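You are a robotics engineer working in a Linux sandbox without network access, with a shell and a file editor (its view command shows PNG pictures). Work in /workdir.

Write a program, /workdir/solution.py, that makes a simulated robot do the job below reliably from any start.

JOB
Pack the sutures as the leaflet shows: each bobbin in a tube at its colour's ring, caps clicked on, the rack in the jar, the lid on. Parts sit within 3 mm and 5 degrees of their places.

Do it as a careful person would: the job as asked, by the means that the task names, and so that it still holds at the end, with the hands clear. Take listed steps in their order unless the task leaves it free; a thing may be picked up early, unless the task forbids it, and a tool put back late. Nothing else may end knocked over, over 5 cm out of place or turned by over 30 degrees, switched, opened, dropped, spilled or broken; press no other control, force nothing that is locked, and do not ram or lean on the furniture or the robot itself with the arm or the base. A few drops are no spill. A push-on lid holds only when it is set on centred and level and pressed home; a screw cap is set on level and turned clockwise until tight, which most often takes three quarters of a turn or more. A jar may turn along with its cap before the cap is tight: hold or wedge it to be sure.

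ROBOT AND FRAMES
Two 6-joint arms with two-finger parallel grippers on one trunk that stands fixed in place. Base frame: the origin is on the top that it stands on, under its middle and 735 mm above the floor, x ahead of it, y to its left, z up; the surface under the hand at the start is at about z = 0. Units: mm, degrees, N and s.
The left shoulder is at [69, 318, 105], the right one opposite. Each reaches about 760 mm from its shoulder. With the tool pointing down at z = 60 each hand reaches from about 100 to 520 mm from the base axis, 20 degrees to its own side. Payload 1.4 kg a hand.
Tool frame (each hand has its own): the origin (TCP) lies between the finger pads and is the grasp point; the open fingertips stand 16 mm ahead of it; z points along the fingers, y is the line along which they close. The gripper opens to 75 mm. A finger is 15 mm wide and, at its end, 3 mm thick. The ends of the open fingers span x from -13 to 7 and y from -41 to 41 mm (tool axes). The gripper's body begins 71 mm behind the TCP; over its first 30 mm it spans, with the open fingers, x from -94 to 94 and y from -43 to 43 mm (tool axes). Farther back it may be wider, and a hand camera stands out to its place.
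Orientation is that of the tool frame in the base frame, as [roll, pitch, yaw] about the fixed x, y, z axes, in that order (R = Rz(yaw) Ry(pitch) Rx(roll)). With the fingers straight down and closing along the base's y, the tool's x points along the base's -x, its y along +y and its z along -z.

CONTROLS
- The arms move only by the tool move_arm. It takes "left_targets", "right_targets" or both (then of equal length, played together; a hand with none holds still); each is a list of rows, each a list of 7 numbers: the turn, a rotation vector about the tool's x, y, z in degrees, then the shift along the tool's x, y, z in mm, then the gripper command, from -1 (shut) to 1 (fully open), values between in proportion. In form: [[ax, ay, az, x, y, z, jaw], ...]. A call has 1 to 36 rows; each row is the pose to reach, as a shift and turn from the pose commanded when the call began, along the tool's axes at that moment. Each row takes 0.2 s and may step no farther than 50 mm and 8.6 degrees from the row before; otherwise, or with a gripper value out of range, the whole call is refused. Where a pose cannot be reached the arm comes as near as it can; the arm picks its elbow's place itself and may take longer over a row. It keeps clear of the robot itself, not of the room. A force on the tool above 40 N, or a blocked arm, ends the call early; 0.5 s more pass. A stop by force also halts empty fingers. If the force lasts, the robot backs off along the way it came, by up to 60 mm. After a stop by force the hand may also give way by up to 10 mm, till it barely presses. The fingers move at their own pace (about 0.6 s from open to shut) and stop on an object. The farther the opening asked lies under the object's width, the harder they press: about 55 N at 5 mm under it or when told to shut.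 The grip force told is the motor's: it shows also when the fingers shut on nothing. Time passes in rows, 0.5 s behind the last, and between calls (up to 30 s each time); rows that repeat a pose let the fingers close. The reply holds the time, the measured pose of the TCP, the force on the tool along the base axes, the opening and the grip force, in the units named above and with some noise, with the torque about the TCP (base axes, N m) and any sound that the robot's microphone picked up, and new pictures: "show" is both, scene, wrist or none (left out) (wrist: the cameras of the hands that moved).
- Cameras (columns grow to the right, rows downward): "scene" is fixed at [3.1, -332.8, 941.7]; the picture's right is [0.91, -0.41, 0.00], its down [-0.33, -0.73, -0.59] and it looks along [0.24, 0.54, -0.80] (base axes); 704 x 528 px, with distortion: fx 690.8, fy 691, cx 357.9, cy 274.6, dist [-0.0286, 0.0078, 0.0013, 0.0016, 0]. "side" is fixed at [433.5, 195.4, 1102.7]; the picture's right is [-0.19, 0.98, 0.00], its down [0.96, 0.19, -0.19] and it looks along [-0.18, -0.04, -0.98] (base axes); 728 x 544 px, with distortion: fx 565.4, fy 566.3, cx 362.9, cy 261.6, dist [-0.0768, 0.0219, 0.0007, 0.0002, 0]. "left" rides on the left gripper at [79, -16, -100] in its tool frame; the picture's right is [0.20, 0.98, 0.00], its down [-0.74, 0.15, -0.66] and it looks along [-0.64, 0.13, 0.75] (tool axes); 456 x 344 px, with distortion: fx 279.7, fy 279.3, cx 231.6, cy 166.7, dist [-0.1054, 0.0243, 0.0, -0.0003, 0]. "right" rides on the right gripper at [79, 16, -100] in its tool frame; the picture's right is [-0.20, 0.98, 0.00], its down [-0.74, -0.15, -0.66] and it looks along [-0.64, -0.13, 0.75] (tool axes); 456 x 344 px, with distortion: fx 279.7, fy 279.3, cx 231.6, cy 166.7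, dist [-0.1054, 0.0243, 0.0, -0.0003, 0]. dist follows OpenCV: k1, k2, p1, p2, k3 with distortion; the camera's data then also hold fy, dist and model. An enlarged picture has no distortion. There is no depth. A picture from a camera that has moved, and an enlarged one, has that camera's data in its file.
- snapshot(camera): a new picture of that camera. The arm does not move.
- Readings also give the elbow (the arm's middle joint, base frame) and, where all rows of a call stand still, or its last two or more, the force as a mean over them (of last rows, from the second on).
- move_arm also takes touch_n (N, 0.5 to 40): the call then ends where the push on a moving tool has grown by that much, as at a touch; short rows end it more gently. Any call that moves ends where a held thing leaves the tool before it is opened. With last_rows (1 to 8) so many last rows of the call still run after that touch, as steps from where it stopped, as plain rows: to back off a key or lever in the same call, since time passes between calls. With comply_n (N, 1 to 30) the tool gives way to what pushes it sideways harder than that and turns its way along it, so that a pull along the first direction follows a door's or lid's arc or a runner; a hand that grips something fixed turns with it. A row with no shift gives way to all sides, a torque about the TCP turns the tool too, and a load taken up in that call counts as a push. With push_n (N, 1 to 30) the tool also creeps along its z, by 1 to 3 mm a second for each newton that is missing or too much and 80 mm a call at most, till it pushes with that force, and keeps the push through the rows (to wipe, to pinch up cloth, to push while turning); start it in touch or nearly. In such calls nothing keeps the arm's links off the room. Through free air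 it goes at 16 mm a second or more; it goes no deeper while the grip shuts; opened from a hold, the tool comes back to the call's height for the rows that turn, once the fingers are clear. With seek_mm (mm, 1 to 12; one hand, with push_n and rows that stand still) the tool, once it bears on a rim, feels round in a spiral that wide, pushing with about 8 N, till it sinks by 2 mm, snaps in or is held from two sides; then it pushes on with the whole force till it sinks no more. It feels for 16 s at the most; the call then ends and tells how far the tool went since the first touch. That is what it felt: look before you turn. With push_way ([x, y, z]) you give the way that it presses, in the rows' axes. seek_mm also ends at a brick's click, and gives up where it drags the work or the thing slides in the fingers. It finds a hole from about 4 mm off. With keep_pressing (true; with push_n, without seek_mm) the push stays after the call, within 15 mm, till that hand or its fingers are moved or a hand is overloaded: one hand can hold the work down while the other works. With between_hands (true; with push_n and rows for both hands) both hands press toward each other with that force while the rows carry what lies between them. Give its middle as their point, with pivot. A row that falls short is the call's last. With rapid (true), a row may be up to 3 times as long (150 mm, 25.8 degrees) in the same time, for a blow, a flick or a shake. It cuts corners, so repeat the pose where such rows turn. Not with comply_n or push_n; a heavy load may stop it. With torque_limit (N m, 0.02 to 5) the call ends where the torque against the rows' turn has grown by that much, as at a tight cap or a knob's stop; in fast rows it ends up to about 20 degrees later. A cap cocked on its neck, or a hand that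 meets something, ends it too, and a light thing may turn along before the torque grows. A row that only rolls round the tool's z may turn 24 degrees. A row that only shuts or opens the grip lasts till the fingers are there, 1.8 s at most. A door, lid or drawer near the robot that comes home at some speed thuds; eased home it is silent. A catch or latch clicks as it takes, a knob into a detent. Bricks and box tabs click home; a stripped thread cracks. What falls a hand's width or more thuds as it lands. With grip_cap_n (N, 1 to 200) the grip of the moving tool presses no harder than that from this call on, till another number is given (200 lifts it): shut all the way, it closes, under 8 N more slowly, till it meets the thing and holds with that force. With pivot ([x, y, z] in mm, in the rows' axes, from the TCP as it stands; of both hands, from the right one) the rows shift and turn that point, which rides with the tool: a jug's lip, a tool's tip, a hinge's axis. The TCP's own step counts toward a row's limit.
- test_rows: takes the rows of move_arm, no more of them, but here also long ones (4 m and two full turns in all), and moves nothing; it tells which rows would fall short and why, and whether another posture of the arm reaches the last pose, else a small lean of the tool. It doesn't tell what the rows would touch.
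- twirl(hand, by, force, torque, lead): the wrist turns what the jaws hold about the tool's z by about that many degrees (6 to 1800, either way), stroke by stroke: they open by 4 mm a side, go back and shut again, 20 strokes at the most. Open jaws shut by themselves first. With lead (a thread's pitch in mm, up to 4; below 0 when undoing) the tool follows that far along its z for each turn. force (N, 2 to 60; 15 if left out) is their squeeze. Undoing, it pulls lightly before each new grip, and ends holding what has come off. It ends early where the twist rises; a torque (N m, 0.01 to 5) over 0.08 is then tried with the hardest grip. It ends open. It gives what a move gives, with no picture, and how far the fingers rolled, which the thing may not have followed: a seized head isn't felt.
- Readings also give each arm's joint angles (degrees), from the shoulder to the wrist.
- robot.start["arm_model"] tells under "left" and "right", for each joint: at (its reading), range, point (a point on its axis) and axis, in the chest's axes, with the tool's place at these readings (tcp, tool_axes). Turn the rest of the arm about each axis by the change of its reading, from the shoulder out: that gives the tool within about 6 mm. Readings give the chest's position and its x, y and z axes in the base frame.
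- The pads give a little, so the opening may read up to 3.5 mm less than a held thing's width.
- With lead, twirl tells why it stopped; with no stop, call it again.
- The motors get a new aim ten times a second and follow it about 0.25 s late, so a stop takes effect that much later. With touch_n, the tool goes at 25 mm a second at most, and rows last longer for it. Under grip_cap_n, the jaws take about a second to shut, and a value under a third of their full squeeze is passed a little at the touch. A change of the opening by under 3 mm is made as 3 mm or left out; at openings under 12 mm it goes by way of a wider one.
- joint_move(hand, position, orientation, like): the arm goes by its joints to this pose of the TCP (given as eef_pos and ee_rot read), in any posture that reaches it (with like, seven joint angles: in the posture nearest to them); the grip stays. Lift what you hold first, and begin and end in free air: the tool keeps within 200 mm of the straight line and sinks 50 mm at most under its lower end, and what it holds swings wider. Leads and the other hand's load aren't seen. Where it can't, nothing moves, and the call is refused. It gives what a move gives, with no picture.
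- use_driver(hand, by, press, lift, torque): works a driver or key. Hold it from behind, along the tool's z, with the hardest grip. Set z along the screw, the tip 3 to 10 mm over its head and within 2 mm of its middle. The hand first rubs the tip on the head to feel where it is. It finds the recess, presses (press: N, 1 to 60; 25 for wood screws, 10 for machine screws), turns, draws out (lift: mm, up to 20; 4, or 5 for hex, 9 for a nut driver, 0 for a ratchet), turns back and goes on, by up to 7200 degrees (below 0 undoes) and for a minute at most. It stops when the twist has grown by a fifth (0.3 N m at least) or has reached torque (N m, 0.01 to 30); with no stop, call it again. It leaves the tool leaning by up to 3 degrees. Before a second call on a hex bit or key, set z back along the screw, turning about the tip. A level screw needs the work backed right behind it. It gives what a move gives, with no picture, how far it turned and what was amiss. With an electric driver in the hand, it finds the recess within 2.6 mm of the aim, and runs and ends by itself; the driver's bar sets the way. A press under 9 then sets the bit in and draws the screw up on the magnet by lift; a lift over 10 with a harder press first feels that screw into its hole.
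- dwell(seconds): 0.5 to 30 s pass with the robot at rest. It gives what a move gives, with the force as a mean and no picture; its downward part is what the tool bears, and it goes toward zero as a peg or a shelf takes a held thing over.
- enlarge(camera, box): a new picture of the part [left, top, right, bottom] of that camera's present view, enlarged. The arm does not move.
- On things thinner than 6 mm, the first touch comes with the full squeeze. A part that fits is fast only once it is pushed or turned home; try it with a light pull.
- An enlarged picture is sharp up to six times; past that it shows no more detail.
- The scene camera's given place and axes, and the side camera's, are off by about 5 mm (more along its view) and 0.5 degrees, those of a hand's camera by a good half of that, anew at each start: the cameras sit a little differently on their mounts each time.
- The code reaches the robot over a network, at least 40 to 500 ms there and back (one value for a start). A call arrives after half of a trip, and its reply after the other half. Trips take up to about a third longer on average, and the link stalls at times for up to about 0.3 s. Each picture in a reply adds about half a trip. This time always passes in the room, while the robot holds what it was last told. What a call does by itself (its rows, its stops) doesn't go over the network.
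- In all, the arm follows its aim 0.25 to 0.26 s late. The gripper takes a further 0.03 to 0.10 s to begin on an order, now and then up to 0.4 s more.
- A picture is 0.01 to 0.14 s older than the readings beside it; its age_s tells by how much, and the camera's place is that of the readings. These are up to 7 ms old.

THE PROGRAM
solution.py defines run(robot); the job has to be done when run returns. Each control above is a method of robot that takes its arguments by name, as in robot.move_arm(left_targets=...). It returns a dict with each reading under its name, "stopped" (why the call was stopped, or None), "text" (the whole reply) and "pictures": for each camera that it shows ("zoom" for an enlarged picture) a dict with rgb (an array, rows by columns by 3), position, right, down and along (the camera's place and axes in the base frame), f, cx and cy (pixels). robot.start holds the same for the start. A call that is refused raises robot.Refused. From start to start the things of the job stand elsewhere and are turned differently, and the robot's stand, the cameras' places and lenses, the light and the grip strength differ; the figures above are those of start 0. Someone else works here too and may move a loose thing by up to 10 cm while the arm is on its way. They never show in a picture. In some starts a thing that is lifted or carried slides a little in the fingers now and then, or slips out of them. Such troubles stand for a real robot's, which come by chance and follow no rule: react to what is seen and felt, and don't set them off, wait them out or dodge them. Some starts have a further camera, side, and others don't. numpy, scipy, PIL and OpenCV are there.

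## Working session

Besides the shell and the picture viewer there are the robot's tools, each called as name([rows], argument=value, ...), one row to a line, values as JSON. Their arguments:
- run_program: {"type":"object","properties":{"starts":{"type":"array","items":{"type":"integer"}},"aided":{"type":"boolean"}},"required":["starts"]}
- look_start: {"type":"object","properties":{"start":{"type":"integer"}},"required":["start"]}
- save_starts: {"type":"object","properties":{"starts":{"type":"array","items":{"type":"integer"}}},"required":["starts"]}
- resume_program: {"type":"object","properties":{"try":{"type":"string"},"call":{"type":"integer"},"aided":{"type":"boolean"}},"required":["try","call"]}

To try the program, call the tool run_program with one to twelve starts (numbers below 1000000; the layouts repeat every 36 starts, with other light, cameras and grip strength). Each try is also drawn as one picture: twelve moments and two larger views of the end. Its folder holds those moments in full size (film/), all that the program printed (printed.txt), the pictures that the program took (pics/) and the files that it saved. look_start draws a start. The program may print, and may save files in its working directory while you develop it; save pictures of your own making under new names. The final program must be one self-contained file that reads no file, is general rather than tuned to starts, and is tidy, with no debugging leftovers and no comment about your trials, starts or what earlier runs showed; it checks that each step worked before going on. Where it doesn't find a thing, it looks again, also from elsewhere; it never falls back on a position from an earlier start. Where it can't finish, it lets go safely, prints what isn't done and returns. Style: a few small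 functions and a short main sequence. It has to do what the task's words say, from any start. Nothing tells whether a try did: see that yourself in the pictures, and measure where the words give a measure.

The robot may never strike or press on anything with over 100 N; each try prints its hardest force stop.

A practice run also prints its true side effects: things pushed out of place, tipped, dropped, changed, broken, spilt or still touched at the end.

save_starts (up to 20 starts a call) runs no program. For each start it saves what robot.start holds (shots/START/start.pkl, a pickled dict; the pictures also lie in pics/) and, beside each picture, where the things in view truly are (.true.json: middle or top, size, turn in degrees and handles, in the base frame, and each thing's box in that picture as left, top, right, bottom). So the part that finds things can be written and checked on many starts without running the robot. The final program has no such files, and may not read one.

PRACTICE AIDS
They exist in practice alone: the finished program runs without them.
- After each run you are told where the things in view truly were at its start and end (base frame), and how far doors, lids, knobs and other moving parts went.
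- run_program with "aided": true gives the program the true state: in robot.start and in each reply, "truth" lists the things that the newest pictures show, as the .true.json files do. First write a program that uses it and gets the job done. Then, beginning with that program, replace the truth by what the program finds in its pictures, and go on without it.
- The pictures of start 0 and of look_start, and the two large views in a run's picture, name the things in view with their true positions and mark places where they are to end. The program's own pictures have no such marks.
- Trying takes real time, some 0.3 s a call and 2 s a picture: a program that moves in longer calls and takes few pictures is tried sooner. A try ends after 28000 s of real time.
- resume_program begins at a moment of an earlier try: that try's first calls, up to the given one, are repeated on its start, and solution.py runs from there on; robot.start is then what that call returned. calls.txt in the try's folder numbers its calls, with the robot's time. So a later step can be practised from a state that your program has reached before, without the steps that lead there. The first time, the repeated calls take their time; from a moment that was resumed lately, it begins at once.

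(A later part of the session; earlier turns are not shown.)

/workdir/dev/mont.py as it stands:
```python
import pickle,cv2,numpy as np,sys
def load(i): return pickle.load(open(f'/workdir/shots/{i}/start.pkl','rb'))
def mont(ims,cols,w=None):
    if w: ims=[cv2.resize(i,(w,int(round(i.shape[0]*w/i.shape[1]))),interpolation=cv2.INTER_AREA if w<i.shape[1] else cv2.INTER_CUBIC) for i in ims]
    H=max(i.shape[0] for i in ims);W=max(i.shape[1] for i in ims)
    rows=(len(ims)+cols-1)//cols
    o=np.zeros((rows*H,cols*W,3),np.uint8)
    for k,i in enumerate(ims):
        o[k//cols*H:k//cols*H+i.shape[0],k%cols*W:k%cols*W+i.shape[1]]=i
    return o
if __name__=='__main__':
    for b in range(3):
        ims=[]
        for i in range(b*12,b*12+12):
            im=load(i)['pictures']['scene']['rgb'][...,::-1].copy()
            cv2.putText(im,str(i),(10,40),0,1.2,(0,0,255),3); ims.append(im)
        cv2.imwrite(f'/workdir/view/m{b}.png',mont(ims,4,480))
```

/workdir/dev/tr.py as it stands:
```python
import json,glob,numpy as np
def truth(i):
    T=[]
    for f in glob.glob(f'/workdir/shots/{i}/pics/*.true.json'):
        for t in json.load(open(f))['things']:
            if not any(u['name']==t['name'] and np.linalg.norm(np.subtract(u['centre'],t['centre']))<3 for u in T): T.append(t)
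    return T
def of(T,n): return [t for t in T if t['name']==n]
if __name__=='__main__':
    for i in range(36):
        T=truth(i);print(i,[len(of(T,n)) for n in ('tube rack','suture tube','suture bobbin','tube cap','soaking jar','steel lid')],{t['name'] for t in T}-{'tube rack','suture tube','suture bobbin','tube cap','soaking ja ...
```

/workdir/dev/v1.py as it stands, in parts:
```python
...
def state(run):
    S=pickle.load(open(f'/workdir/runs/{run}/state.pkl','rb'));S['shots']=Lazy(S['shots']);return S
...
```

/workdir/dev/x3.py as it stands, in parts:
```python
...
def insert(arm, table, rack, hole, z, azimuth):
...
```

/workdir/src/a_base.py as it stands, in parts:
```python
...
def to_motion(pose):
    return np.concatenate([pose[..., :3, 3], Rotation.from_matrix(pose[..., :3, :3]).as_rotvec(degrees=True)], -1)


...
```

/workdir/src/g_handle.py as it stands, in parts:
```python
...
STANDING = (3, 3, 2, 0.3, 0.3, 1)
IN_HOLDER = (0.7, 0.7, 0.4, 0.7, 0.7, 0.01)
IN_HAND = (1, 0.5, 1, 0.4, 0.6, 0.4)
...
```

```bash
cd /workdir; cat src/g_handle.py src/h_job.py; cat dev/debug.py
```

```text
# ---------------------------------------------------------------- taking and putting

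HOVER = 28
GRIP_FORCE = 45
STANDING = (3, 3, 2, 0.3, 0.3, 1)
IN_HOLDER = (0.7, 0.7, 0.4, 0.7, 0.7, 0.01)
IN_HAND = (1, 0.5, 1, 0.4, 0.6, 0.4)
LEAST = {TUBE: .3, BOBBIN: .3, CAP: .4, RACK: .3, FULL_RACK: .3, LID: .3, JAR: .3, TUBE_BLOCK: .4, BOBBIN_BLOCK: .4}


@dataclass(frozen=True)
class Seat:
    """How a part goes into or onto its holder: heights of its foot over the holder's."""
    mouth: float            # where it can first touch
    rest: float             # where it ends
    drops: tuple = (0,)     # how far over that it may be let go


SEATS = {(TUBE, RING): Seat(40, 4), (BOBBIN, TUBE): Seat(72, 4, (28, 36, 44)), (CAP, TUBE): Seat(72, 62),
         (FULL_RACK, JAR): Seat(134, 3.5), (LID, JAR): Seat(134, 126)}
FLAT = Seat(0, 0)


@dataclass
class Move:
    """A way to bring a part to a holder."""
    cost: float
    arm: Arm
    part: Thing
    holder: Thing
    seat: Seat
    hand: np.ndarray        # the tool's pose from the pinch, as it takes the part
    azimuth: float          # of the hand as it puts the part
    drop: float


def taking_costs(arm, table, part):
    if arm.load is part:
        return np.where(abs(TILTS - arm.tilt) < max(3, abs(TILTS - arm.tilt).min() + 0.1), 0, np.inf)[:, None] + 0 * AZIMUTHS
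    shape = part.shape
    return hand_costs(arm, table.posts(part), part.at(shape.grip), HOVER, shape.width + 12, part.at(shape.top))


def putting_costs(arm, table, part, holder, seat):
    shape, watched = part.shape, holder.at(seat.mouth + 4 + max(0, part.shape.grip - 61))
    return np.array([hand_costs(arm, table.posts(part), holder.at(seat.rest + drop + shape.grip),
                                seat.mouth + 8 - seat.rest - drop, shape.width + 5, watched) + (drop - seat.drops[0]) / 40
                     for drop in seat.drops])


def plan_moves(arm, table, pairs, turn_costs=0):
    """For each pair of a part and a holder, the best way to bring them together."""
    takes, puts, moves = {}, {}, []
    for part, holder in pairs:
        seat = SEATS.get((part.shape, holder.shape), FLAT)
        if part not in takes:
            takes[part] = taking_costs(arm, table, part)
        if holder not in puts:
            puts[holder] = putting_costs(arm, table, part, holder, seat)
        costs = takes[part][..., None] + puts[holder][..., None, :] + turn_costs
        drop, tilt, first, last = np.unravel_index(costs.argmin(), costs.shape)
        moves.append(Move(costs.min(), arm, part, holder, seat, HANDS[tilt, first], AZIMUTHS[last], seat.drops[drop]))
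    return moves


def close_up(arm, thing, least=0):
    shape = thing.showing
    half = max(1.3 * shape.span, (shape.top - shape.hidden) / 2) + 10
    return arm.look(thing.at((shape.hidden + shape.top) / 2), max(least, half))


def see(picture, thing, reach, spread=STANDING):
    """Correct the pose of a standing thing from a picture."""
    guess = standing(flat(thing.pose), thing.pose[2, 3], heading(thing.pose)) if spread is STANDING else thing.pose
    pose, share = picture.locate(thing.showing, guess, reach, spread)
    if share < LEAST[thing.shape]:
        raise Missing(thing)
    thing.pose = pose


def watch(arm, thing, reach):
    """Look at a thing from where the hand is: first at its holder, if that is to be seen, then at itself."""
    if thing.root is thing or thing.root.shape is TRAY:
        see(close_up(arm, thing), thing, reach)
    else:
        picture = close_up(arm, thing, 42)
        see(picture, thing.root, reach)
        see(picture, thing, 1.5, IN_HOLDER)


def watch_load(arm):
    """Correct the pose of the held part from a picture."""
    part = arm.load
    if arm.opening < part.shape.width - 4:
        raise Trouble("the %s has slipped out" % part.shape.name)
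    part.pose, _ = close_up(arm, part).fit(part.shape, part.pose, IN_HAND, inv(part.local) @ PINCH)


def take(arm, part, hand):
    def grasp(rise):
        return shift(*part.at(part.shape.grip + rise)) @ hand

    arm.jaw = part.shape.width + 14
    arm.travel(grasp(HOVER))
    watch(arm, part, 12)
    arm.glide(grasp(part.shape.top - part.shape.grip + 8))
    watch(arm, part, 5)
    for _ in range(3):
        arm.settle(grasp(0))
        watch(arm, part, 4)
        if norm((arm.pose - grasp(0))[:3, 3]) < 1.5:
            break
    arm.set_jaw(0, grip_cap_n=GRIP_FORCE)
    if abs(arm.opening + 1 - part.shape.width) > 3:
        arm.set_jaw(part.shape.width + 14)
        raise Trouble("the fingers have missed the %s" % part.shape.name)
    part.put_on(arm)
    part.local[1, 3] -= (part.local @ shift(z=part.shape.grip))[1, 3]
    arm.load = part
    arm.glide(shift(z=HOVER + 5) @ arm.pose, 8)
    watch_load(arm)


class Putting:
    """The steps by which a held part goes into or onto its holder."""

    def __init__(self, move, table):
        self.arm, self.part, self.holder, self.seat = move.arm, move.part, move.holder, move.seat
        self.azimuth, self.drop, self.table = move.azimuth, move.drop, table
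        self.nudge = 0

    def target(self, z):
        return shift(*self.holder.at(self.seat.mouth) + space(self.nudge * polar(self.azimuth), z - self.seat.mouth))

    def goal(self, z):
        """The tool's pose that holds the part upright with its foot at this height in the holder."""
        hand = inv(self.part.local)
        return self.target(z) @ spin(2, self.azimuth + 180 - heading(hand)) @ hand

    @property
    def height(self):
        return (self.part.pose - self.target(0))[2, 3]

    def approach(self):
        arm, holder = self.arm, self.holder
        if holder.shape is JAR:
            see(view(arm, self.table, holder.at(110), 85, 420), holder, 15)
        arm.travel(self.goal(self.seat.mouth + HOVER))
        watch_load(arm)
        if holder.shape is TUBE:
            watch(arm, holder, 12)
        elif holder.shape is RING:
            watch(arm, holder.root, 12)

    def aim(self):
        for _ in range(3):
            self.arm.settle(self.goal(self.seat.mouth + 3.5))
            watch_load(self.arm)
            if self.holder.root.shape is RACK:
                watch(self.arm, self.holder.root, 4)
            if self.holder.shape is JAR: close_up(self.arm, self.holder)
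            log('OFF', round(abs(flat(self.part.pose) - flat(self.target(0))), 2), 'height', round(self.height - self.seat.mouth, 2))
            if abs(flat(self.part.pose) - flat(self.target(0))) < 1:
                break

    def sink(self, z, step=4):
        """Lower the part till it touches. Tells whether it came to that height."""
        with suppress(Trouble):
            self.arm.glide(self.goal(z), step, touch_n=10)
        log('SINK', z, round(self.height, 2), self.arm.force)
        return self.height < z + 3

    def enter(self):
        depth = min(5, self.seat.mouth - self.seat.rest)
        for self.nudge in (0, 0, 1.5, -1.5, 3, -3):
            self.aim()
            self.arm.glide(self.goal(self.seat.mouth - depth), 2)
            log('ENTER', round(self.height - self.seat.mouth, 2), self.arm.force)
            if self.arm.force[2] < FREE_FORCE and (self.part.shape is CAP or self.lower()):
                return
        raise Trouble("the %s does not go in" % self.part.shape.name)

    def lower(self):
        if self.part.shape is FULL_RACK and self.holder.shape is JAR:
            if not self.sink(self.seat.rest + 6):
                return False
            watch(self.arm, self.holder, 5)
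            watch_load(self.arm)
            self.nudge = 0
            self.arm.settle(self.goal(self.seat.rest + 4))
        return self.sink(self.seat.rest + self.drop - 0.5)

    def click(self):
        """Press ever harder till the cap is heard to snap on."""
        for depth in range(4, 26, 3):
            self.arm.glide(self.goal(self.seat.rest - depth), 2)
            log('PRESS', depth, round(self.height, 2), self.arm.force, self.arm.heard)
            if self.arm.heard or self.arm.force[2] > 28:
                break
        self.arm.glide(self.goal(self.seat.rest))
        if "snap" not in self.arm.heard:
            raise Trouble("the cap does not click")

    def let_go(self):
        arm, part = self.arm, self.part
        arm.set_jaw(part.shape.width + 4.5)
        spot = flat(part.pose) if self.holder.shape is SPOT else flat(self.holder.pose)
        part.on, arm.load = self.table if self.holder.shape is SPOT else self.holder, None
        part.pose = standing(spot, self.holder.pose[2, 3] + self.seat.rest, heading(arm.pose @ part.local))
        arm.glide(shift(z=HOVER) @ arm.pose, 8)
        watch(arm, part, 8)
        log('SEATED', part.shape.name, to_motion(part.local))

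    def run(self):
        self.approach()
        self.arm.heard = ""
        self.enter()
        if (self.part.shape, self.holder.shape) == (CAP, TUBE):
            self.click()
        self.let_go()


def carry_out(move, table):
    log('MOVE', move.arm.hand, move.part.shape.name, 'cost', round(move.cost, 2), 'tilt', round(np.degrees(np.arccos(-move.hand[2, 2]))), 'az', round(heading(move.hand) + 180), move.azimuth, 'drop', move.drop)
    if not move.arm.load:
        take(move.arm, move.part, move.hand)
    Putting(move, table).run()


# ---------------------------------------------------------------- the job

DOABLE = 9      # the highest cost of a move that is tried


def read_colours(arm, table, things, points):
    """The colours of a holder's things, as they differ from one another."""
    root = things[0].root
    picture = view(arm, table, root.at(40), root.shape.span + 10)
    see(picture, root, 8)
    colours = np.array([picture.colour(transform(thing.pose, points)) for thing in things])
    log('COLOURS', picture.shot['id'], colours.round().tolist())
    colours -= colours.mean(0)
    return colours / colours.std()


def match_colours(arm, table):
    """Pairs of a bobbin and the ring of its colour."""
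    around = polar(np.arange(0, 360, 10))
    bobbins, rings = table.all(BOBBIN), table.all(RING)
    costs = norm(read_colours(arm, table, bobbins, space(2.5 * around, np.resize([60, 56, 52], 36)))[:, None]
                 - read_colours(arm, table, rings, space(12.5 * around, 40)), axis=2)
    log('COLOUR COSTS', np.sort(costs, 1)[:, :2].round(2).tolist())
    return [(bobbins[i], rings[j]) for i, j in zip(*linear_sum_assignment(costs ** 2))]


def fill(arm, table, pairs):
    troubles = 0
    while pairs:
        moves = plan_moves(arm, table, [pair for pair in pairs if arm.load in (None, pair[0])])
        best = [min((move for move in moves if move.holder is holder), key=attrgetter("cost")) for holder in {move.holder for move in moves}]
        log('COSTS', np.sort([move.cost for move in best]))
        best = [move for move in best if move.cost < DOABLE]
        if not best:
            raise Trouble("out of reach")
        move = max(best, key=attrgetter("cost"))
        try:
            carry_out(move, table)
        except Missing as missing:
            log('MISSING', missing)
            troubles += 1
            if troubles > 3 or missing.thing.shape not in SIGNS:
                raise
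            look_again(arm, table, missing.thing)
            log('REFOUND', missing.thing.pose[:3, 3])
            continue
        pairs = [(part, holder) for part, holder in pairs if part is not move.part and holder is not move.holder]


def run(robot):
    arms, table = [Arm(robot, hand) for hand in ("left", "right")], Table()
    worker = survey(robot, arms, table)
    (rack,), (jar,), (lid,) = (table.all(shape) for shape in (RACK, JAR, LID))
    rings = [table.add(RING, rack, standing(spot)) for spot in HOLES]
    matches = match_colours(worker, table)
    closer = nearest(arms, flat(jar.pose))
    if closer is not worker:
        worker.park()
        pose = rack.pose
        calibrate(closer, table, rack)
        rack.pose = pose
        closer.park()
    fill(worker, table, list(product(table.all(TUBE), rings)))
    fill(worker, table, [(bobbin, table.all(TUBE, ring)[0]) for bobbin, ring in matches])
    fill(worker, table, list(product(table.all(CAP), table.all(TUBE))))
    rack.shape = FULL_RACK
    view(worker, table, rack.at(60), 70)
    worker.park()
    for part in (rack, lid):
        for thing in (jar, part):
            see(view(closer, table, thing.at(thing.shape.top / 2), 100, 400), thing, 20)
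        fill(closer, table, [(part, jar)])
        view(closer, table, jar.at(100), 90, 400)
    closer.park()


# ================================================================ debugging wrapper (dev only)
import pickle, time, traceback, os
np.set_printoptions(precision=2, suppress=True, linewidth=200)
LOG = open('log.txt', 'w', buffering=1)
STATE = dict(n=0, clock=0, truth={}, fits=[], shots={})
def log(*a): print(f"[{STATE['n']:3d} {STATE['clock']:6.1f}]", *a, file=LOG)
class Spy:
    def __init__(self, robot): self._r = robot
    def __getattr__(self, name):
        f = getattr(self._r, name)
        if name not in ('move_arm', 'enlarge', 'test_rows', 'dwell', 'snapshot', 'joint_move'): return f
        def call(**kw):
            r = f(**kw); STATE['n'] += 1; STATE['clock'] = r.get('clock', STATE['clock'])
            if r.get('truth'): STATE['truth'] = r['truth']
            for t in r.get('truth') or []:
                if t['name'] in ('tube rack', 'soaking jar', 'steel lid'):
                    old = STATE.setdefault('last', {}).get(t['name'])
                    if old and norm(np.subtract(old['centre'], t['centre'])) > 3: log('TRUTH MOVED', t['name'], old['centre'], '->', t['centre'], 'yaw', old.get('yaw'), t.get('yaw'), 'tilt', t.get('tilt'))
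                    if not old or norm(np.subtract(old['centre'], t['centre'])) > 3: STATE['last'][t['name']] = t
            if name == 'enlarge':
                r['pictures']['zoom']['id'] = STATE['n']; STATE['shots'][STATE['n']] = dict(r['pictures']['zoom'], truth=r.get('truth'), rgb=cv2.imencode('.png', r['pictures']['zoom']['rgb'])[1])
            if name == 'move_arm':
                h = 'left' if 'left_targets' in kw else 'right'; rows = kw[h + '_targets']
                extra = {k: v for k, v in r.items() if not k.startswith(('left', 'right', 'chest')) and k not in ('pictures', 'text', 'clock', 'truth', 'stops so far') and not k.startswith('stopped in') and v}
                log(f"   {h[0]} {len(rows):2d}rows last{np.array(rows[-1])[3:]} pos{np.array(r[h+'_eef_pos'])} F{np.array(r[h+'_force'])} open {r[h+'_opening']} gf {r[h+'_gripper_force']}",
                    {k: v for k, v in kw.items() if 'targets' not in k} or '', extra or '')
            return r
        return call
def wrap(owner, name, after):
    f = getattr(owner, name) if owner else globals()[name]
    def g(*a, **k):
        try: r = f(*a, **k)
        except Trouble as e:
            log(name, 'TROUBLE', e); raise
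        after(r, *a, **k); return r
    setattr(owner, name, g) if owner else globals().__setitem__(name, g)
def after_fit(r, pic, shape, start, spread, pivot=np.eye(4), widths=None):
    name = getattr(shape, 'name', 'fingers')
    STATE['fits'].append(dict(id=pic.shot.get('id'), camera=pic.camera, name=name, hidden=getattr(shape, 'hidden', 0), start=start, spread=spread, pivot=pivot, pose=r[0], share=r[1]))
    tr = ''
    T = [t for t in (STATE['shots'].get(pic.shot.get('id'), {}).get('truth') or []) if t['name'].endswith(name.split()[-1]) and 'block' not in name]
    if T and pic.camera[2, 3] != 0:
        c = (r[0] @ shift(z=shape.top / 2))[:3, 3]; t = min(T, key=lambda t: norm(c - t['centre']))
        if name != 'cap' or norm(c - t['centre']) < 20: tr = f"TRUTH-fit{np.round(t['centre'] - c, 1)} tilt {t.get('tilt')}"
    log(f" fit {name} pic{pic.shot.get('id')} share {r[1]:.2f} at{r[0][:3,3].round(1)} lean{np.degrees(r[0][:2,2]).round(1)} moved{to_motion(inv(start@pivot)@r[0]@pivot).round(1)}", tr)
wrap(Picture, 'fit', after_fit)
wrap(Picture, '__init__', lambda r, pic, shot, camera: STATE.setdefault('cams', {}).__setitem__(shot.get('id'), camera))
wrap(None, 'solve_errors', lambda r, arm, views: log(' errors', len(views), 'rack', r[0][:2, 3], 'worst', round(r[1], 1), 'offsets', arm.offsets))
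_sightings = sightings
def sightings(pictures, shape, grid, taken=()):
    found = list(_sightings(pictures, shape, grid, taken))
    if not (shape is RACK and grid.size < 20000): log(' sightings', shape.name, 'pics', [p.shot.get('id') for p in pictures][:3], len(pictures), ' '.join(f'{m:.2f}@{flat(p):.0f}' for m, p in found))
    return iter(found)
_run = run
def run(robot):
    t0 = time.time()
    try: _run(Spy(robot))
    except Exception: log(traceback.format_exc()); print(traceback.format_exc().splitlines()[-1][-200:])
    log('done; real', round(time.time() - t0), 'cpu', round(time.process_time()))
    pickle.dump(STATE, open('state.pkl', 'wb'))
```

```bash
cd /workdir; cat dev/v1.py dev/v2.py dev/sum.sh dev/lib.py dev/p1.py; ls runs | tail -20
```

```text
from lib import *
# usage: v1.py run first last [cols] [w]: montage of the program's pictures with the fits drawn
class Lazy(dict):
    def __getitem__(s,k):
        v=dict.__getitem__(s,k)
        return dict(v,rgb=cv2.imdecode(v['rgb'],1)) if v['rgb'].ndim<3 else v
def state(run):
    S=pickle.load(open(f'/workdir/runs/{run}/state.pkl','rb'));S['shots']=Lazy(S['shots']);return S
SH={s.name:s for s in list(globals().values()) if isinstance(s,Shape)}
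def drawn(S,i,scale=1,fits=True,which='pose'):
    sh=S['shots'][i];im=cv2.resize(sh['rgb'][...,::-1],None,fx=scale,fy=scale,interpolation=cv2.INTER_CUBIC)
    for f in S['fits']:
        if f['id']==i and fits:
            P=Picture(sh,f['camera']);s=SH.get(f['name']);s=replace(s,hidden=f['hidden']) if s else FINGERS
            for a in P.trace(s,f[which])[1]:
                if abs(a)<2000: cv2.circle(im,(int(((a.real+.5)*scale-.5)*8),int(((a.imag+.5)*scale-.5)*8)),int(4+2*scale),(255,0,255),-1,cv2.LINE_AA,3)
    cv2.putText(im,str(i),(5,22),0,.8,(0,0,255),2);return im
if __name__=='__main__':
    S=state(sys.argv[1]);a=sys.argv[2]
    ids=[int(x) for x in a.split(',')] if '-' not in a else [i for i in S['shots'] if int(a.split('-')[0])<=i<=int(a.split('-')[1])]
    cols=int(sys.argv[3]);sc=float(sys.argv[4])
    cv2.imwrite('/workdir/view/a.png',mont([drawn(S,i,sc,len(sys.argv)<6) for i in ids],cols))
from v1 import *
# usage: v2.py cols scale run:id,id run:id ...   (suffix n on scale: no fits)
ims=[]
for a in sys.argv[3:]:
    r,ids=a.split(':');S=state(r)
    ims+=[drawn(S,int(i),float(sys.argv[2].rstrip('n')),not sys.argv[2].endswith('n')) for i in ids.split(',')]
cv2.imwrite('/workdir/view/a.png',mont(ims,int(sys.argv[1])))
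#!/bin/bash
# one line per move, for the runs given
for d in "$@"; do echo "== $d"; grep -E "MOVE|OFF|ENTER|PRESS|SINK|done|MISSING|REFOUND|stopped|Trouble|Missing|Error" /workdir/runs/$d/log.txt | sed -E 's/^\[ *([0-9]+) +[0-9.]+\] MOVE/MOVE \1/; s/^\[[^]]*\] //; s/ height [-0-9.]+//; s/\[ *[-0-9.]+ +[-0-9.]+ +([-0-9.]+) *\]/F\1/; s/.*stopped.: /STOP /' | cut -c1-110 | tr '\n' '|' | sed 's/|MOVE/\nMOVE/g; s/  */ /g; s/MOVE //g; s/OFF /o/g; s/ENTER /E/g;s/SINK /S/g;s/PRESS /P/g' | cut -c1-${W:-300}; echo; done
import glob,sys,pickle,time
sys.path.insert(0,'/workdir/dev')
exec(''.join(open(f).read() for f in sorted(glob.glob('/workdir/src/[a-z]_*.py'))))
from mont import mont,load
from tr import truth,of
np.set_printoptions(precision=2,suppress=True,linewidth=190)
from lib import *
import types
def world(i):
    S=load(i);rob=types.SimpleNamespace(start=S);T=truth(i);tab=Table()
    c=lambda n:np.array([complex(*t['centre'][:2]) for t in of(T,n)])
    r=of(T,'tube rack')[0];rack=tab.add(RACK,tab,standing(c('tube rack')[0],0,r['yaw']+30))
    for n,B,sh in(('suture tube',TUBE_BLOCK,TUBE),('suture bobbin',BOBBIN_BLOCK,BOBBIN)):
        p=c(n);k=np.unravel_index(abs(p-p[:,None]).argmax(),(len(p),)*2);b=tab.add(B,tab,standing(p.mean(),0,np.angle(p[k[0]]-p[k[1]],deg=True)))
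        for s in ROW: tab.add(sh,b,standing(s,5))
    tr=tab.add(TRAY,tab,standing(c('tube cap')[0]))
    tab.add(CAP,tr,standing(0,4))
    tab.add(JAR,tab,standing(c('soaking jar')[0]));tab.add(LID,tab,standing(c('steel lid')[0]))
    arms=[Arm(rob,h) for h in('left','right')];arm=min(arms,key=lambda a:abs(flat(a.base)-flat(rack.pose)))
    return tab,rack,arm,arms
if __name__=='__main__':

  for i in map(int,sys.argv[1:]):
    t0=time.time();tab,rack,arm,_=world(i)
    def pc(th): return hand_costs(arm,tab.posts(th),th.pose[:3,3]+[0,0,th.shape.grip],30,th.shape.width+12,th.pose[:3,3]+[0,0,th.shape.top])
    print('== layout',i,'rack',round(abs(flat(rack.pose)-flat(arm.base))))
    for sh,zs,mouth,seat in((TUBE,[6],40,4),(BOBBIN,[38,46,54],76,6),(CAP,[66],76,66)):
        src=[pc(t).min(1) for t in tab.all(sh)];new=[tab.add(sh,rack,standing(h,seat)) for h in HOLES]
        o=[];rel=[]
        for h,me in zip(HOLES,new):
            sp=flat(rack.pose@standing(h));rel.append(np.angle((sp-flat(rack.pose))/(flat(arm.base)-flat(rack.pose)),deg=True))
            P=tab.posts(me)
            if sh is CAP: P=P[abs(P[:,0]-sp)>1]
            o.append(np.min([hand_costs(arm,P,space(sp,z+sh.grip),mouth+6-z,sh.width+6,space(sp,mouth)).min(1)+(z-zs[0])/40 for z in zs],0))
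        tot=np.array(src)[:,None]+np.array(o)[None];k=np.argsort(rel)
        print(f'{sh.name:7}','holes',np.array(rel)[k].round(),'worst src',tot.min(2).max(0)[k],'best src',tot.min(2).min(0)[k],'tilt',TILTS[tot.min(0).argmin(1)][k])
    print(round(time.time()-t0,1))
010_start0
010_start21
010_start26
010_start29
011_start0
011_start2
012_start0
012_start2
013_start0
013_start2
013_start3
013_start5
014_start0
014_start1
014_start3
014_start4
014_start6
014_start7
014_start8
014_start9
```

```bash
cd /workdir; grep -n "" runs/014_start3/log.txt | awk -F'[][]' '$2+0>=558 && $2+0<=575' | cut -c1-260; echo; grep -n "" runs/014_start9/log.txt | awk -F'[][]' '$2+0>=415 && $2+0<=432' | cut -c1-260
```

```text
752:[558  824.6]  fit cap pic558 share 0.77 at[307.4 183.2  79. ] lean[0.1 0.2] moved[ 0.1 -0.  -0.1  0.   0.  -0. ] 
753:[559  824.6]  fit rack pic559 share 0.49 at[275.3 180.6  -0.1] lean[-0.1  0.1] moved[-0.1  0.   0.1 -0.1 -0.1 -0. ] TRUTH-fit[-1.2  2.3  0.1] tilt 0
754:[559  824.6] OFF 0.68 height 3.19
755:[560  826.9]    l  6rows last[-0.27 -0.11  8.36 -1.  ] pos[305.8 188.2  93.4] F[-0.1 -0.5  1.6] open 21.4 gf 39.7  
756:[560  826.9] ENTER -4.87 [-0.1 -0.5  1.6]
757:[561  828.7]    l  6rows last[-0.11 -0.07  9.03 -1.  ] pos[302.9 188.2  87.1] F[ 2.  -0.9  9.1] open 21.4 gf 39.3  
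758:[561  828.7] PRESS 4 60.78 [ 2.  -0.9  9.1] 
759:[562  830.0]    l  3rows last[-0.07  0.06  2.99 -1.  ] pos[303.  189.1  85.6] F[ 2.4 -1.1 14.1] open 21.4 gf 39.2  {'heard': 'snap'}
760:[562  830.0] PRESS 7 59.33 [ 2.4 -1.1 14.1] snap
761:[563  831.0]    l  2rows last[ 0.16 -0.14 -6.99 -1.  ] pos[304.3 188.8  87.9] F[-1.8  1.1 -0.5] open 21.4 gf 39.7  
762:[564  832.0]    l  1rows last[-0.    0.    0.   -0.28] pos[304.  188.5  87.8] F[-0.5  0.6 -0.9] open 27.4 gf 0.0  
763:[565  833.7]    l  5rows last[  1.26  -0.56 -27.69  -0.28] pos[304.2 187.7 113. ] F[ 0.2 -0.1 -1.3] open 27.4 gf 0.1  
764:[566  833.7]  fit rack pic566 share 0.55 at[274.7 180.6  -0.1] lean[-0.1  0.1] moved[-0.   0.  -0.  -0.1 -0.1  0.1] TRUTH-fit[-0.6  2.3  0.1] tilt 0
765:[566  833.7]  fit cap pic566 share 0.68 at[306.2 183.3  65.7] lean[ 0.2 -0.2] moved[ 0.3  0.1 -0.2  0.1 -0.2  0. ] 
766:[566  833.7] SEATED cap [ 0.63 -0.12 61.81  0.28  0.03 -0.36]
767:[566  833.7] COSTS [1.26 1.93]
768:[566  833.7] MOVE left cap cost 1.93 tilt 5 az 300 -100 drop 0
769:[567  837.7]    l 15rows last[ -82.44 -171.93   61.77   -0.03] pos[267.3  -1.   52.5] F[-2.8  4.  -1. ] open 36.3 gf 0.1  
770:[568  837.7]  fit cap pic568 share 0.13 at[268.3  -3.2   3.5] lean[ 0. -0.] moved[-0.  -0.1 -0.5  0.  -0.   0. ] 
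771:[568  837.7] MISSING the cap is not where it was
772:[569  841.0]    l 12rows last[ 112.23   -5.79 -155.45   -0.03] pos[198.9  98.2 206.8] F[ 1.4 -0.3  1.4] open 36.3 gf 0.1  
773:[570  841.0]  sightings cap pics [570] 1 0.58@340+146j 0.34@429+139j 0.21@415-128j 0.15@303+26j
774:[571  843.9]    l  9rows last[ 37.6  120.85  28.34  -0.03] pos[284.6 186.3 160.5] F[ 1.  -0.4  1.2] open 36.3 gf 0.0  
775:[572  843.9]  sightings cap pics [572] 1 0.46@332+139j 0.07@381+174j 0.00@299+105j 0.00@299+105j
776:[573  846.2]    l  7rows last[ -0.16  15.3  -46.38  -0.03] pos[289.4 207.  206.5] F[ 0.2 -0.4  1.6] open 36.3 gf 0.1  
777:[574  846.2]  sightings cap pics [574] 1 0.23@432+144j 0.09@388+103j 0.00@388+98j 0.00@388+98j
778:[575  849.1]    l 10rows last[ -5.44 -96.65 -50.26  -0.03] pos[239.2 125.1 261.1] F[-0.8  0.6 -1.8] open 36.3 gf 0.1  

558:[415  665.3]  fit cap pic415 share 0.76 at[187.  231.3  79. ] lean[ 0.1 -0.1] moved[-0.1  0.   0.1 -0.1  0.   0. ] TRUTH-fit[ 0.  -1.3  1. ] tilt 1
559:[416  665.3]  fit rack pic416 share 0.58 at[203.5 204.1  -0.5] lean[-0. -0.] moved[ 0.2 -0.3 -0.2  0.  -0.   0.1] TRUTH-fit[ 0.5 -1.1  0.5] tilt 0
560:[416  665.3] OFF 0.5 height 3.78
561:[417  667.4]    l  6rows last[ 0.67 -0.23  8.69 -1.  ] pos[186.  221.7  96.2] F[-0.6 -0.2  0.8] open 21.3 gf 39.6  
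562:[417  667.4] ENTER -4.34 [-0.6 -0.2  0.8]
563:[418  669.2]    l  6rows last[ 0.66 -0.56  9.15 -1.  ] pos[185.2 222.2  88.6] F[ 0.4 -0.8 13.1] open 21.3 gf 40.2  {'heard': 'snap'}
564:[418  669.2] PRESS 4 60.03 [ 0.4 -0.8 13.1] snap
565:[419  670.2]    l  2rows last[-0.25  0.2  -3.99 -1.  ] pos[185.7 221.9  89.8] F[-0.4 -0.8 -1.5] open 21.3 gf 39.9  
566:[420  671.5]    l  1rows last[-0.    0.    0.   -0.28] pos[185.8 221.5  89.5] F[-0.3  1.6 -0.5] open 27.3 gf 0.0  
567:[421  673.1]    l  5rows last[ -1.95   1.42 -27.31  -0.28] pos[186.6 221.5 117.3] F[-1.2 -0.4 -1.5] open 27.3 gf 0.0  
568:[422  673.1]  fit rack pic422 share 0.65 at[203.  203.9  -0.1] lean[-0.1  0. ] moved[ 0.1  0.4  0.4 -0.  -0.1 -0. ] TRUTH-fit[ 1.1 -1.   0.1] tilt 0
569:[422  673.1]  fit cap pic422 share 0.77 at[186.5 231.1  65.5] lean[ 0.3 -0.3] moved[-0.1 -0.1 -0.1  0.5 -0.2 -0. ] TRUTH-fit[ 1.5 -2.  -0.5] tilt 0
570:[422  673.1] SEATED cap [ 0.27  0.13 61.89  0.08  0.2  65.88]
571:[422  673.1] COSTS [1.09 1.2  1.3  1.63 1.8 ]
572:[422  673.1] MOVE left cap cost 1.8 tilt 5 az 290 -140 drop 0
573:[423  677.0]    l 15rows last[-197.8  -140.61   63.69   -0.03] pos[169.7 -21.4  60.7] F[-0.4  0.   1.3] open 36.1 gf 0.0  
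574:[424  677.0]  fit cap pic424 share 0.24 at[178.    3.9   3.7] lean[ 0. -0.] moved[ 0.2  0.7 -0.3  0.  -0.   0. ] 
575:[424  677.0] MISSING the cap is not where it was
576:[425  679.9]    l 10rows last[  49.55    9.61 -161.23   -0.03] pos[149.2  49.3 210.6] F[-0.2 -0.9  0.8] open 36.1 gf 0.1  
577:[426  679.9]  sightings cap pics [426] 1 0.31@272+70j 0.30@144-114j 0.25@210+97j 0.24@276-95j
578:[427  682.9]    l 10rows last[46.82 81.96 36.61 -0.03] pos[224.4 101.  168. ] F[ 1.1 -1.   0.6] open 36.1 gf 0.0  
579:[428  682.9]  sightings cap pics [428] 1 0.14@242+89j 0.09@298+55j 0.00@231+29j 0.00@231+29j
580:[429  686.3]    l 13rows last[-14.66 -88.   -79.62  -0.03] pos[153.7  44.3 246.4] F[ 0.9 -0.4  0.1] open 36.1 gf 0.0  
581:[430  686.3]  sightings cap pics [430] 1 0.15@163-149j 0.13@116-93j 0.00@103-155j 0.00@103-155j
582:[431  689.3]    l 11rows last[113.93  -1.27  38.26  -0.03] pos[170.5 134.5 167.7] F[ 0.4  0.2 -0.4] open 36.1 gf 0.1  
583:[432  689.3]  sightings cap pics [432] 1 0.21@184+89j 0.10@247+87j 0.00@169+56j 0.00@169+56j
```

```bash
cd /workdir/dev; python v2.py 3 1 014_start3:568,570,572 014_start9:424,426,428; grep -E "fit cap|MOVE left cap" ../runs/014_start3/log.txt | grep -E "MOVE|  [0-9]\.[0-9]\] lean| [0-9]\. \] lean" | cut -c1-200 | head -40;  grep -E "fit cap|MOVE left cap|tray" ../runs/014_start9/log.txt | grep -E "tray|MOVE|  [0-9]\.[0-9]\] lean| [0-9]\. \] lean" | cut -c1-200 | head -12
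```

```text
[463  715.5] MOVE left cap cost 1.83 tilt 5 az 300 20 drop 0
[465  719.7]  fit cap pic465 share 0.68 at[204.7  20.2   3.6] lean[ 0.1 -0. ] moved[-0.3  0.  -0.4  0.1 -0.1  0. ] TRUTH-fit[-1.7  3.9  0.4] tilt 0
[467  721.2]  fit cap pic467 share 0.77 at[204.4  20.2   3.6] lean[ 0.2 -0. ] moved[-0.1  0.   0.   0.2 -0.1  0. ] TRUTH-fit[-1.5  3.8  0.4] tilt 0
[469  722.6]  fit cap pic469 share 0.81 at[203.6  19.5   3.9] lean[ 0.2 -0. ] moved[ 0.3  0.1  0.2  0.2 -0.1  0. ] TRUTH-fit[-0.6  4.5  0.1] tilt 0
[488  744.2] MOVE left cap cost 2.12 tilt 30 az 300 -30 drop 0
[490  749.2]  fit cap pic490 share 0.68 at[290.  -60.8   5.1] lean[0.1 0.1] moved[ 1.5  0.5  1.1  0.1  0.1 -0. ] 
[492  750.7]  fit cap pic492 share 0.71 at[290.3 -60.6   4.9] lean[0.1 0.2] moved[-0.3 -0.1 -0.2  0.1  0.1  0. ] 
[494  752.2]  fit cap pic494 share 0.69 at[290.3 -60.6   5.1] lean[0.1 0.1] moved[0.1 0.2 0.1 0.1 0.  0. ] 
[515  776.1] MOVE left cap cost 1.69 tilt 5 az 310 -130 drop 0
[517  779.8]  fit cap pic517 share 0.71 at[256.3  38.3   3.6] lean[0.1 0.1] moved[-0.1 -0.  -0.4  0.1  0.  -0. ] 
[519  781.3]  fit cap pic519 share 0.78 at[256.3  38.1   3.4] lean[0.2 0. ] moved[-0.2 -0.2 -0.2  0.1 -0.  -0. ] 
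[522  783.8]  fit cap pic522 share 0.79 at[255.3  37.4   3.7] lean[0.1 0. ] moved[0.1 0.1 0.3 0.1 0.  0. ] 
[541  804.9] MOVE left cap cost 1.46 tilt 0 az 300 -40 drop 0
[543  809.9]  fit cap pic543 share 0.70 at[220.8 -28.9   3.9] lean[ 0. -0.] moved[ 0.1  0.1 -0.1  0.  -0.   0. ] 
[545  811.5]  fit cap pic545 share 0.71 at[220.6 -28.9   4. ] lean[ 0.1 -0.1] moved[ 0.   0.2  0.1  0.1 -0.1  0. ] 
[547  812.9]  fit cap pic547 share 0.78 at[221.6 -28.6   4.1] lean[ 0.1 -0.1] moved[ 0.   0.1  0.1  0.  -0.1  0. ] 
[566  833.7] MOVE left cap cost 1.93 tilt 5 az 300 -100 drop 0
[568  837.7]  fit cap pic568 share 0.13 at[268.3  -3.2   3.5] lean[ 0. -0.] moved[-0.  -0.1 -0.5  0.  -0.   0. ] 
[ 78  155.3]  sightings tray of caps pics [28, 30, 32] 24 0.86@199-18j 0.46@211+50j 0.42@630+561j 0.40@697+608j
[ 82  183.1]  sightings tray of caps pics [80, 82] 2 0.80@199-18j 0.32@174+54j 0.31@130-40j 0.31@269+8j
[397  647.5] MOVE left cap cost 2.2 tilt 0 az 300 -60 drop 0
[399  651.2]  fit cap pic399 share 0.75 at[195.6  40.8   3. ] lean[0.1 0. ] moved[-0.  -0.5 -1.   0.1  0.1  0. ] TRUTH-fit[4.4 1.2 1. ] tilt 0
[401  652.6]  fit cap pic401 share 0.79 at[195.5  40.5   3.1] lean[ 0.2 -0. ] moved[-0.1  0.2  0.1  0.1  0.1  0. ] TRUTH-fit[4.5 1.5 0.9] tilt 0
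[403  654.0]  fit cap pic403 share 0.79 at[195.7  40.3   3. ] lean[0.1 0. ] moved[-0.  -0.1 -0.1  0.1  0.1  0. ] TRUTH-fit[4.2 1.7 1. ] tilt 0
[422  673.1] MOVE left cap cost 1.8 tilt 5 az 290 -140 drop 0
[424  677.0]  fit cap pic424 share 0.24 at[178.    3.9   3.7] lean[ 0. -0.] moved[ 0.2  0.7 -0.3  0.  -0.   0. ] 
[450  717.2] MOVE left cap cost 1.8 tilt 5 az 300 -140 drop 0
[452  720.8]  fit cap pic452 share 0.77 at[245.8  17.8   3.7] lean[ 0. -0.] moved[-0.1 -0.1 -0.3  0.   0.   0. ] 
[454  722.2]  fit cap pic454 share 0.76 at[245.9  18.    3.5] lean[0. 0.] moved[-0.3 -0.2 -0.2  0.   0.1 -0. ] 
[456  723.6]  fit cap pic456 share 0.79 at[246.1  17.6   3. ] lean[ 0.1 -0. ] moved[-0.3 -0.2 -0.4  0.1  0.  -0. ] 
```

View /workdir/view/a.png

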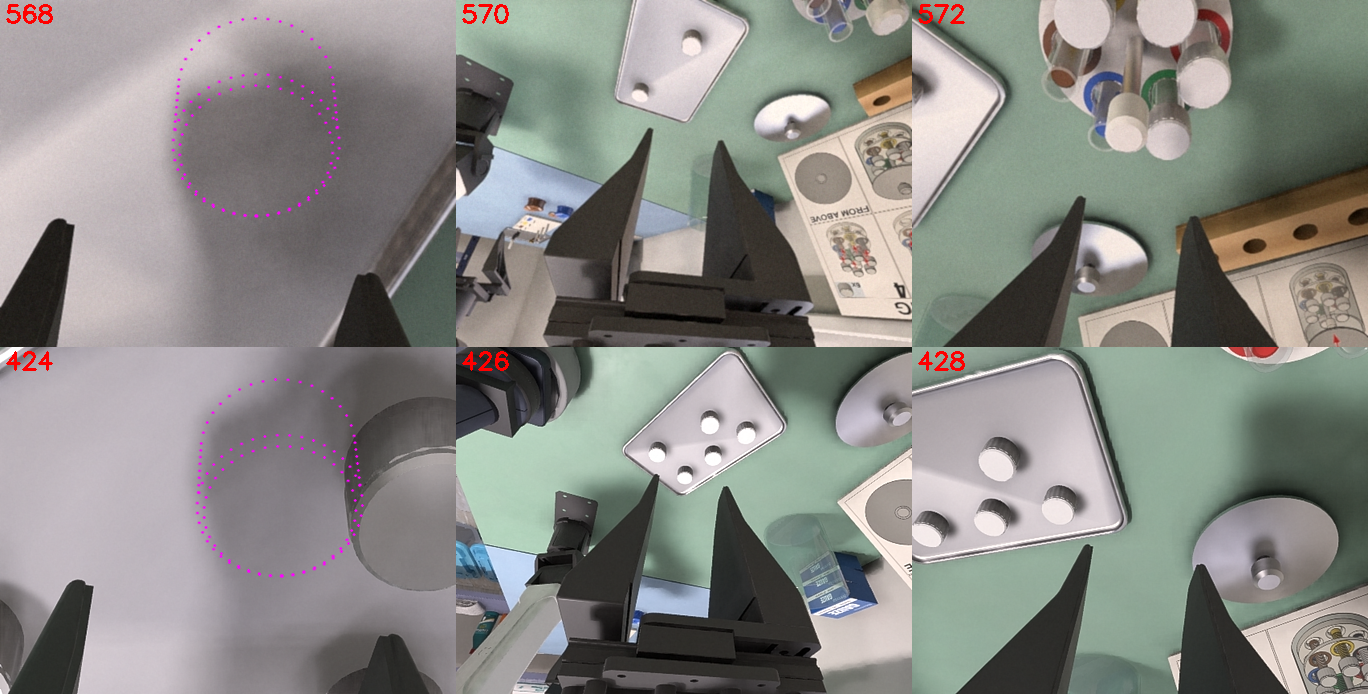

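```bash
cd /workdir/dev; cat > u1.py <<'EOF'
from v1 import *
import collections
sh=collections.defaultdict(list)
for r in sorted(glob.glob('/workdir/runs/014_*')):
    S=state(r.split('/')[-1])
    for f in S['fits']:
        sp=tuple(f['spread']);kind={IN_HAND:'hand',STANDING:'stand',IN_HOLDER:'holder'}.get(sp,'other')
        sh[f['name'],kind].append(f['share'])
        if kind=='hand':
            m=to_motion(inv(f['start']@f['pivot'])@f['pose']@f['pivot'])
            if norm(m[:3])>1.8 or norm(m[3:])>1.2 or f['share']<.4: print(r[-10:],f['id'],f['name'],round(f['share'],2),m)
for k,v in sorted(sh.items()): print(k,len(v),np.percentile(v,[0,2,10,50,90]))
EOF
python u1.py; python - <<'EOF'
import sys; sys.path.insert(0,'/workdir/dev')
from lib import *
for i in (0,14): print([(t['name'],np.round(t['centre']).tolist()) for t in truth(i) if 'suture' not in t['name']])
EOF
```

```text
014_start0 622 full rack 0.32 [ 0.07 -0.44  2.85  0.43  0.57 -0.25]
014_start0 626 full rack 0.27 [ 0.91  0.52 -0.99  0.22  0.06 -0.12]
014_start0 630 full rack 0.31 [ 0.05  0.56  1.39  0.64  0.07 -0.84]
014_start0 635 full rack 0.32 [ 0.52  0.01  1.68  0.04 -0.16  0.41]
014_start0 641 full rack 0.4 [ 1.05  0.13  1.05 -0.31 -0.19  0.98]
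014_start0 646 full rack 0.51 [ 0.63 -0.52  0.4  -0.37 -1.44  1.25]
014_start0 651 full rack 0.57 [ 0.24 -0.24 -0.11  0.2  -0.94  0.79]
014_start1 230 tube 0.65 [-1.4  -0.47  0.73  0.46 -1.11 -0.31]
014_start1 618 full rack 0.37 [-0.34 -0.25  0.89 -0.17  0.72 -0.02]
014_start4 128 tube 0.29 [-0.52 -0.1  -0.18  0.18 -0.29 -0.13]
014_start4 130 tube 0.43 [-1.2   0.46  1.42  0.01 -0.79 -0.01]
014_start4 176 tube 0.31 [-0.21 -0.1   0.18  0.03  0.02 -0.  ]
014_start4 246 tube 0.4 [ 0.14 -0.08  0.21  0.1  -0.17 -0.05]
014_start4 440 cap 0.29 [ 0.54 -0.02 -0.49 -0.   -0.09  0.  ]
014_start4 443 cap 0.46 [ 0.83 -0.02  0.47 -0.17 -1.56  0.09]
014_start4 573 full rack 0.34 [-1.05 -0.19  0.45  0.02 -2.24  0.07]
014_start4 577 full rack 0.37 [ 0.18 -0.06 -0.03  0.02 -0.84 -0.12]
014_start4 581 full rack 0.4 [ 0.28  0.12 -0.34  0.06 -2.15 -0.4 ]
014_start4 584 full rack 0.5 [ 0.13  0.1  -0.29  0.01 -2.26  0.09]
014_start4 658 lid 0.56 [ 0.29 -0.36 -1.82  0.49 -0.   -0.23]
('block of bobbins', 'other') 16 [0.6  0.61 0.65 0.76 0.82]
('block of bobbins', 'stand') 169 [0.44 0.51 0.58 0.71 0.83]
('block of tubes', 'other') 18 [0.74 0.74 0.76 0.94 0.96]
('block of tubes', 'stand') 168 [0.23 0.63 0.69 0.87 0.93]
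('bobbin', 'hand') 197 [0.61 0.64 0.69 0.75 0.81]
('bobbin', 'holder') 209 [0.5  0.65 0.71 0.8  0.86]
('cap', 'hand') 162 [0.29 0.56 0.63 0.76 0.82]
('cap', 'holder') 45 [0.61 0.64 0.67 0.77 0.82]
('cap', 'stand') 149 [0.13 0.59 0.64 0.77 0.83]
('full rack', 'hand') 35 [0.27 0.3  0.33 0.51 0.62]
('full rack', 'holder') 5 [0.45 0.45 0.46 0.57 0.63]
('full rack', 'stand') 29 [0.46 0.46 0.48 0.54 0.62]
('jar', 'stand') 52 [0.19 0.21 0.25 0.46 0.7 ]
('lid', 'hand') 27 [0.56 0.62 0.7  0.77 0.85]
('lid', 'holder') 9 [0.23 0.25 0.31 0.5  0.78]
('lid', 'stand') 25 [0.79 0.79 0.8  0.86 0.92]
('open fingers', 'other') 16 [0.92 0.92 0.93 0.96 0.98]
('rack', 'other') 131 [0.55 0.78 0.82 0.89 0.92]
('rack', 'stand') 555 [0.44 0.47 0.56 0.76 0.86]
('tube', 'hand') 188 [0.29 0.4  0.44 0.59 0.69]
('tube', 'holder') 308 [0.37 0.43 0.52 0.66 0.76]
[('tube rack', [222.0, 218.0, 59.0]), ('soaking jar', [424.0, -144.0, 67.0]), ('steel lid', [430.0, 81.0, 19.0]), ('tube cap', [238.0, 70.0, 12.0])]
[('tube rack', [375.0, -89.0, 59.0]), ('soaking jar', [718.0, -307.0, 67.0]), ('steel lid', [552.0, -169.0, 19.0]), ('tube cap', [441.0, -299.0, 12.0])]
```

```bash
cd /workdir; ls shots/14/pics shots/26/pics; python - <<'EOF'
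import cv2,glob,numpy as np
ims=[cv2.imread(f'/workdir/shots/{i}/pics/000_scene.png') for i in (14,26)]
cv2.imwrite('/workdir/view/a.png',np.hstack(ims))
EOF
```

```text
shots/14/pics:
000_left.json
000_left.png
000_left.true.json
000_right.json
000_right.png
000_right.true.json
000_scene.json
000_scene.png
000_scene.true.json
000_side.json
000_side.png
000_side.true.json

shots/26/pics:
000_left.json
000_left.png
000_left.true.json
000_right.json
000_right.png
000_right.true.json
000_scene.json
000_scene.png
000_scene.true.json
000_side.json
000_side.png
000_side.true.json
```

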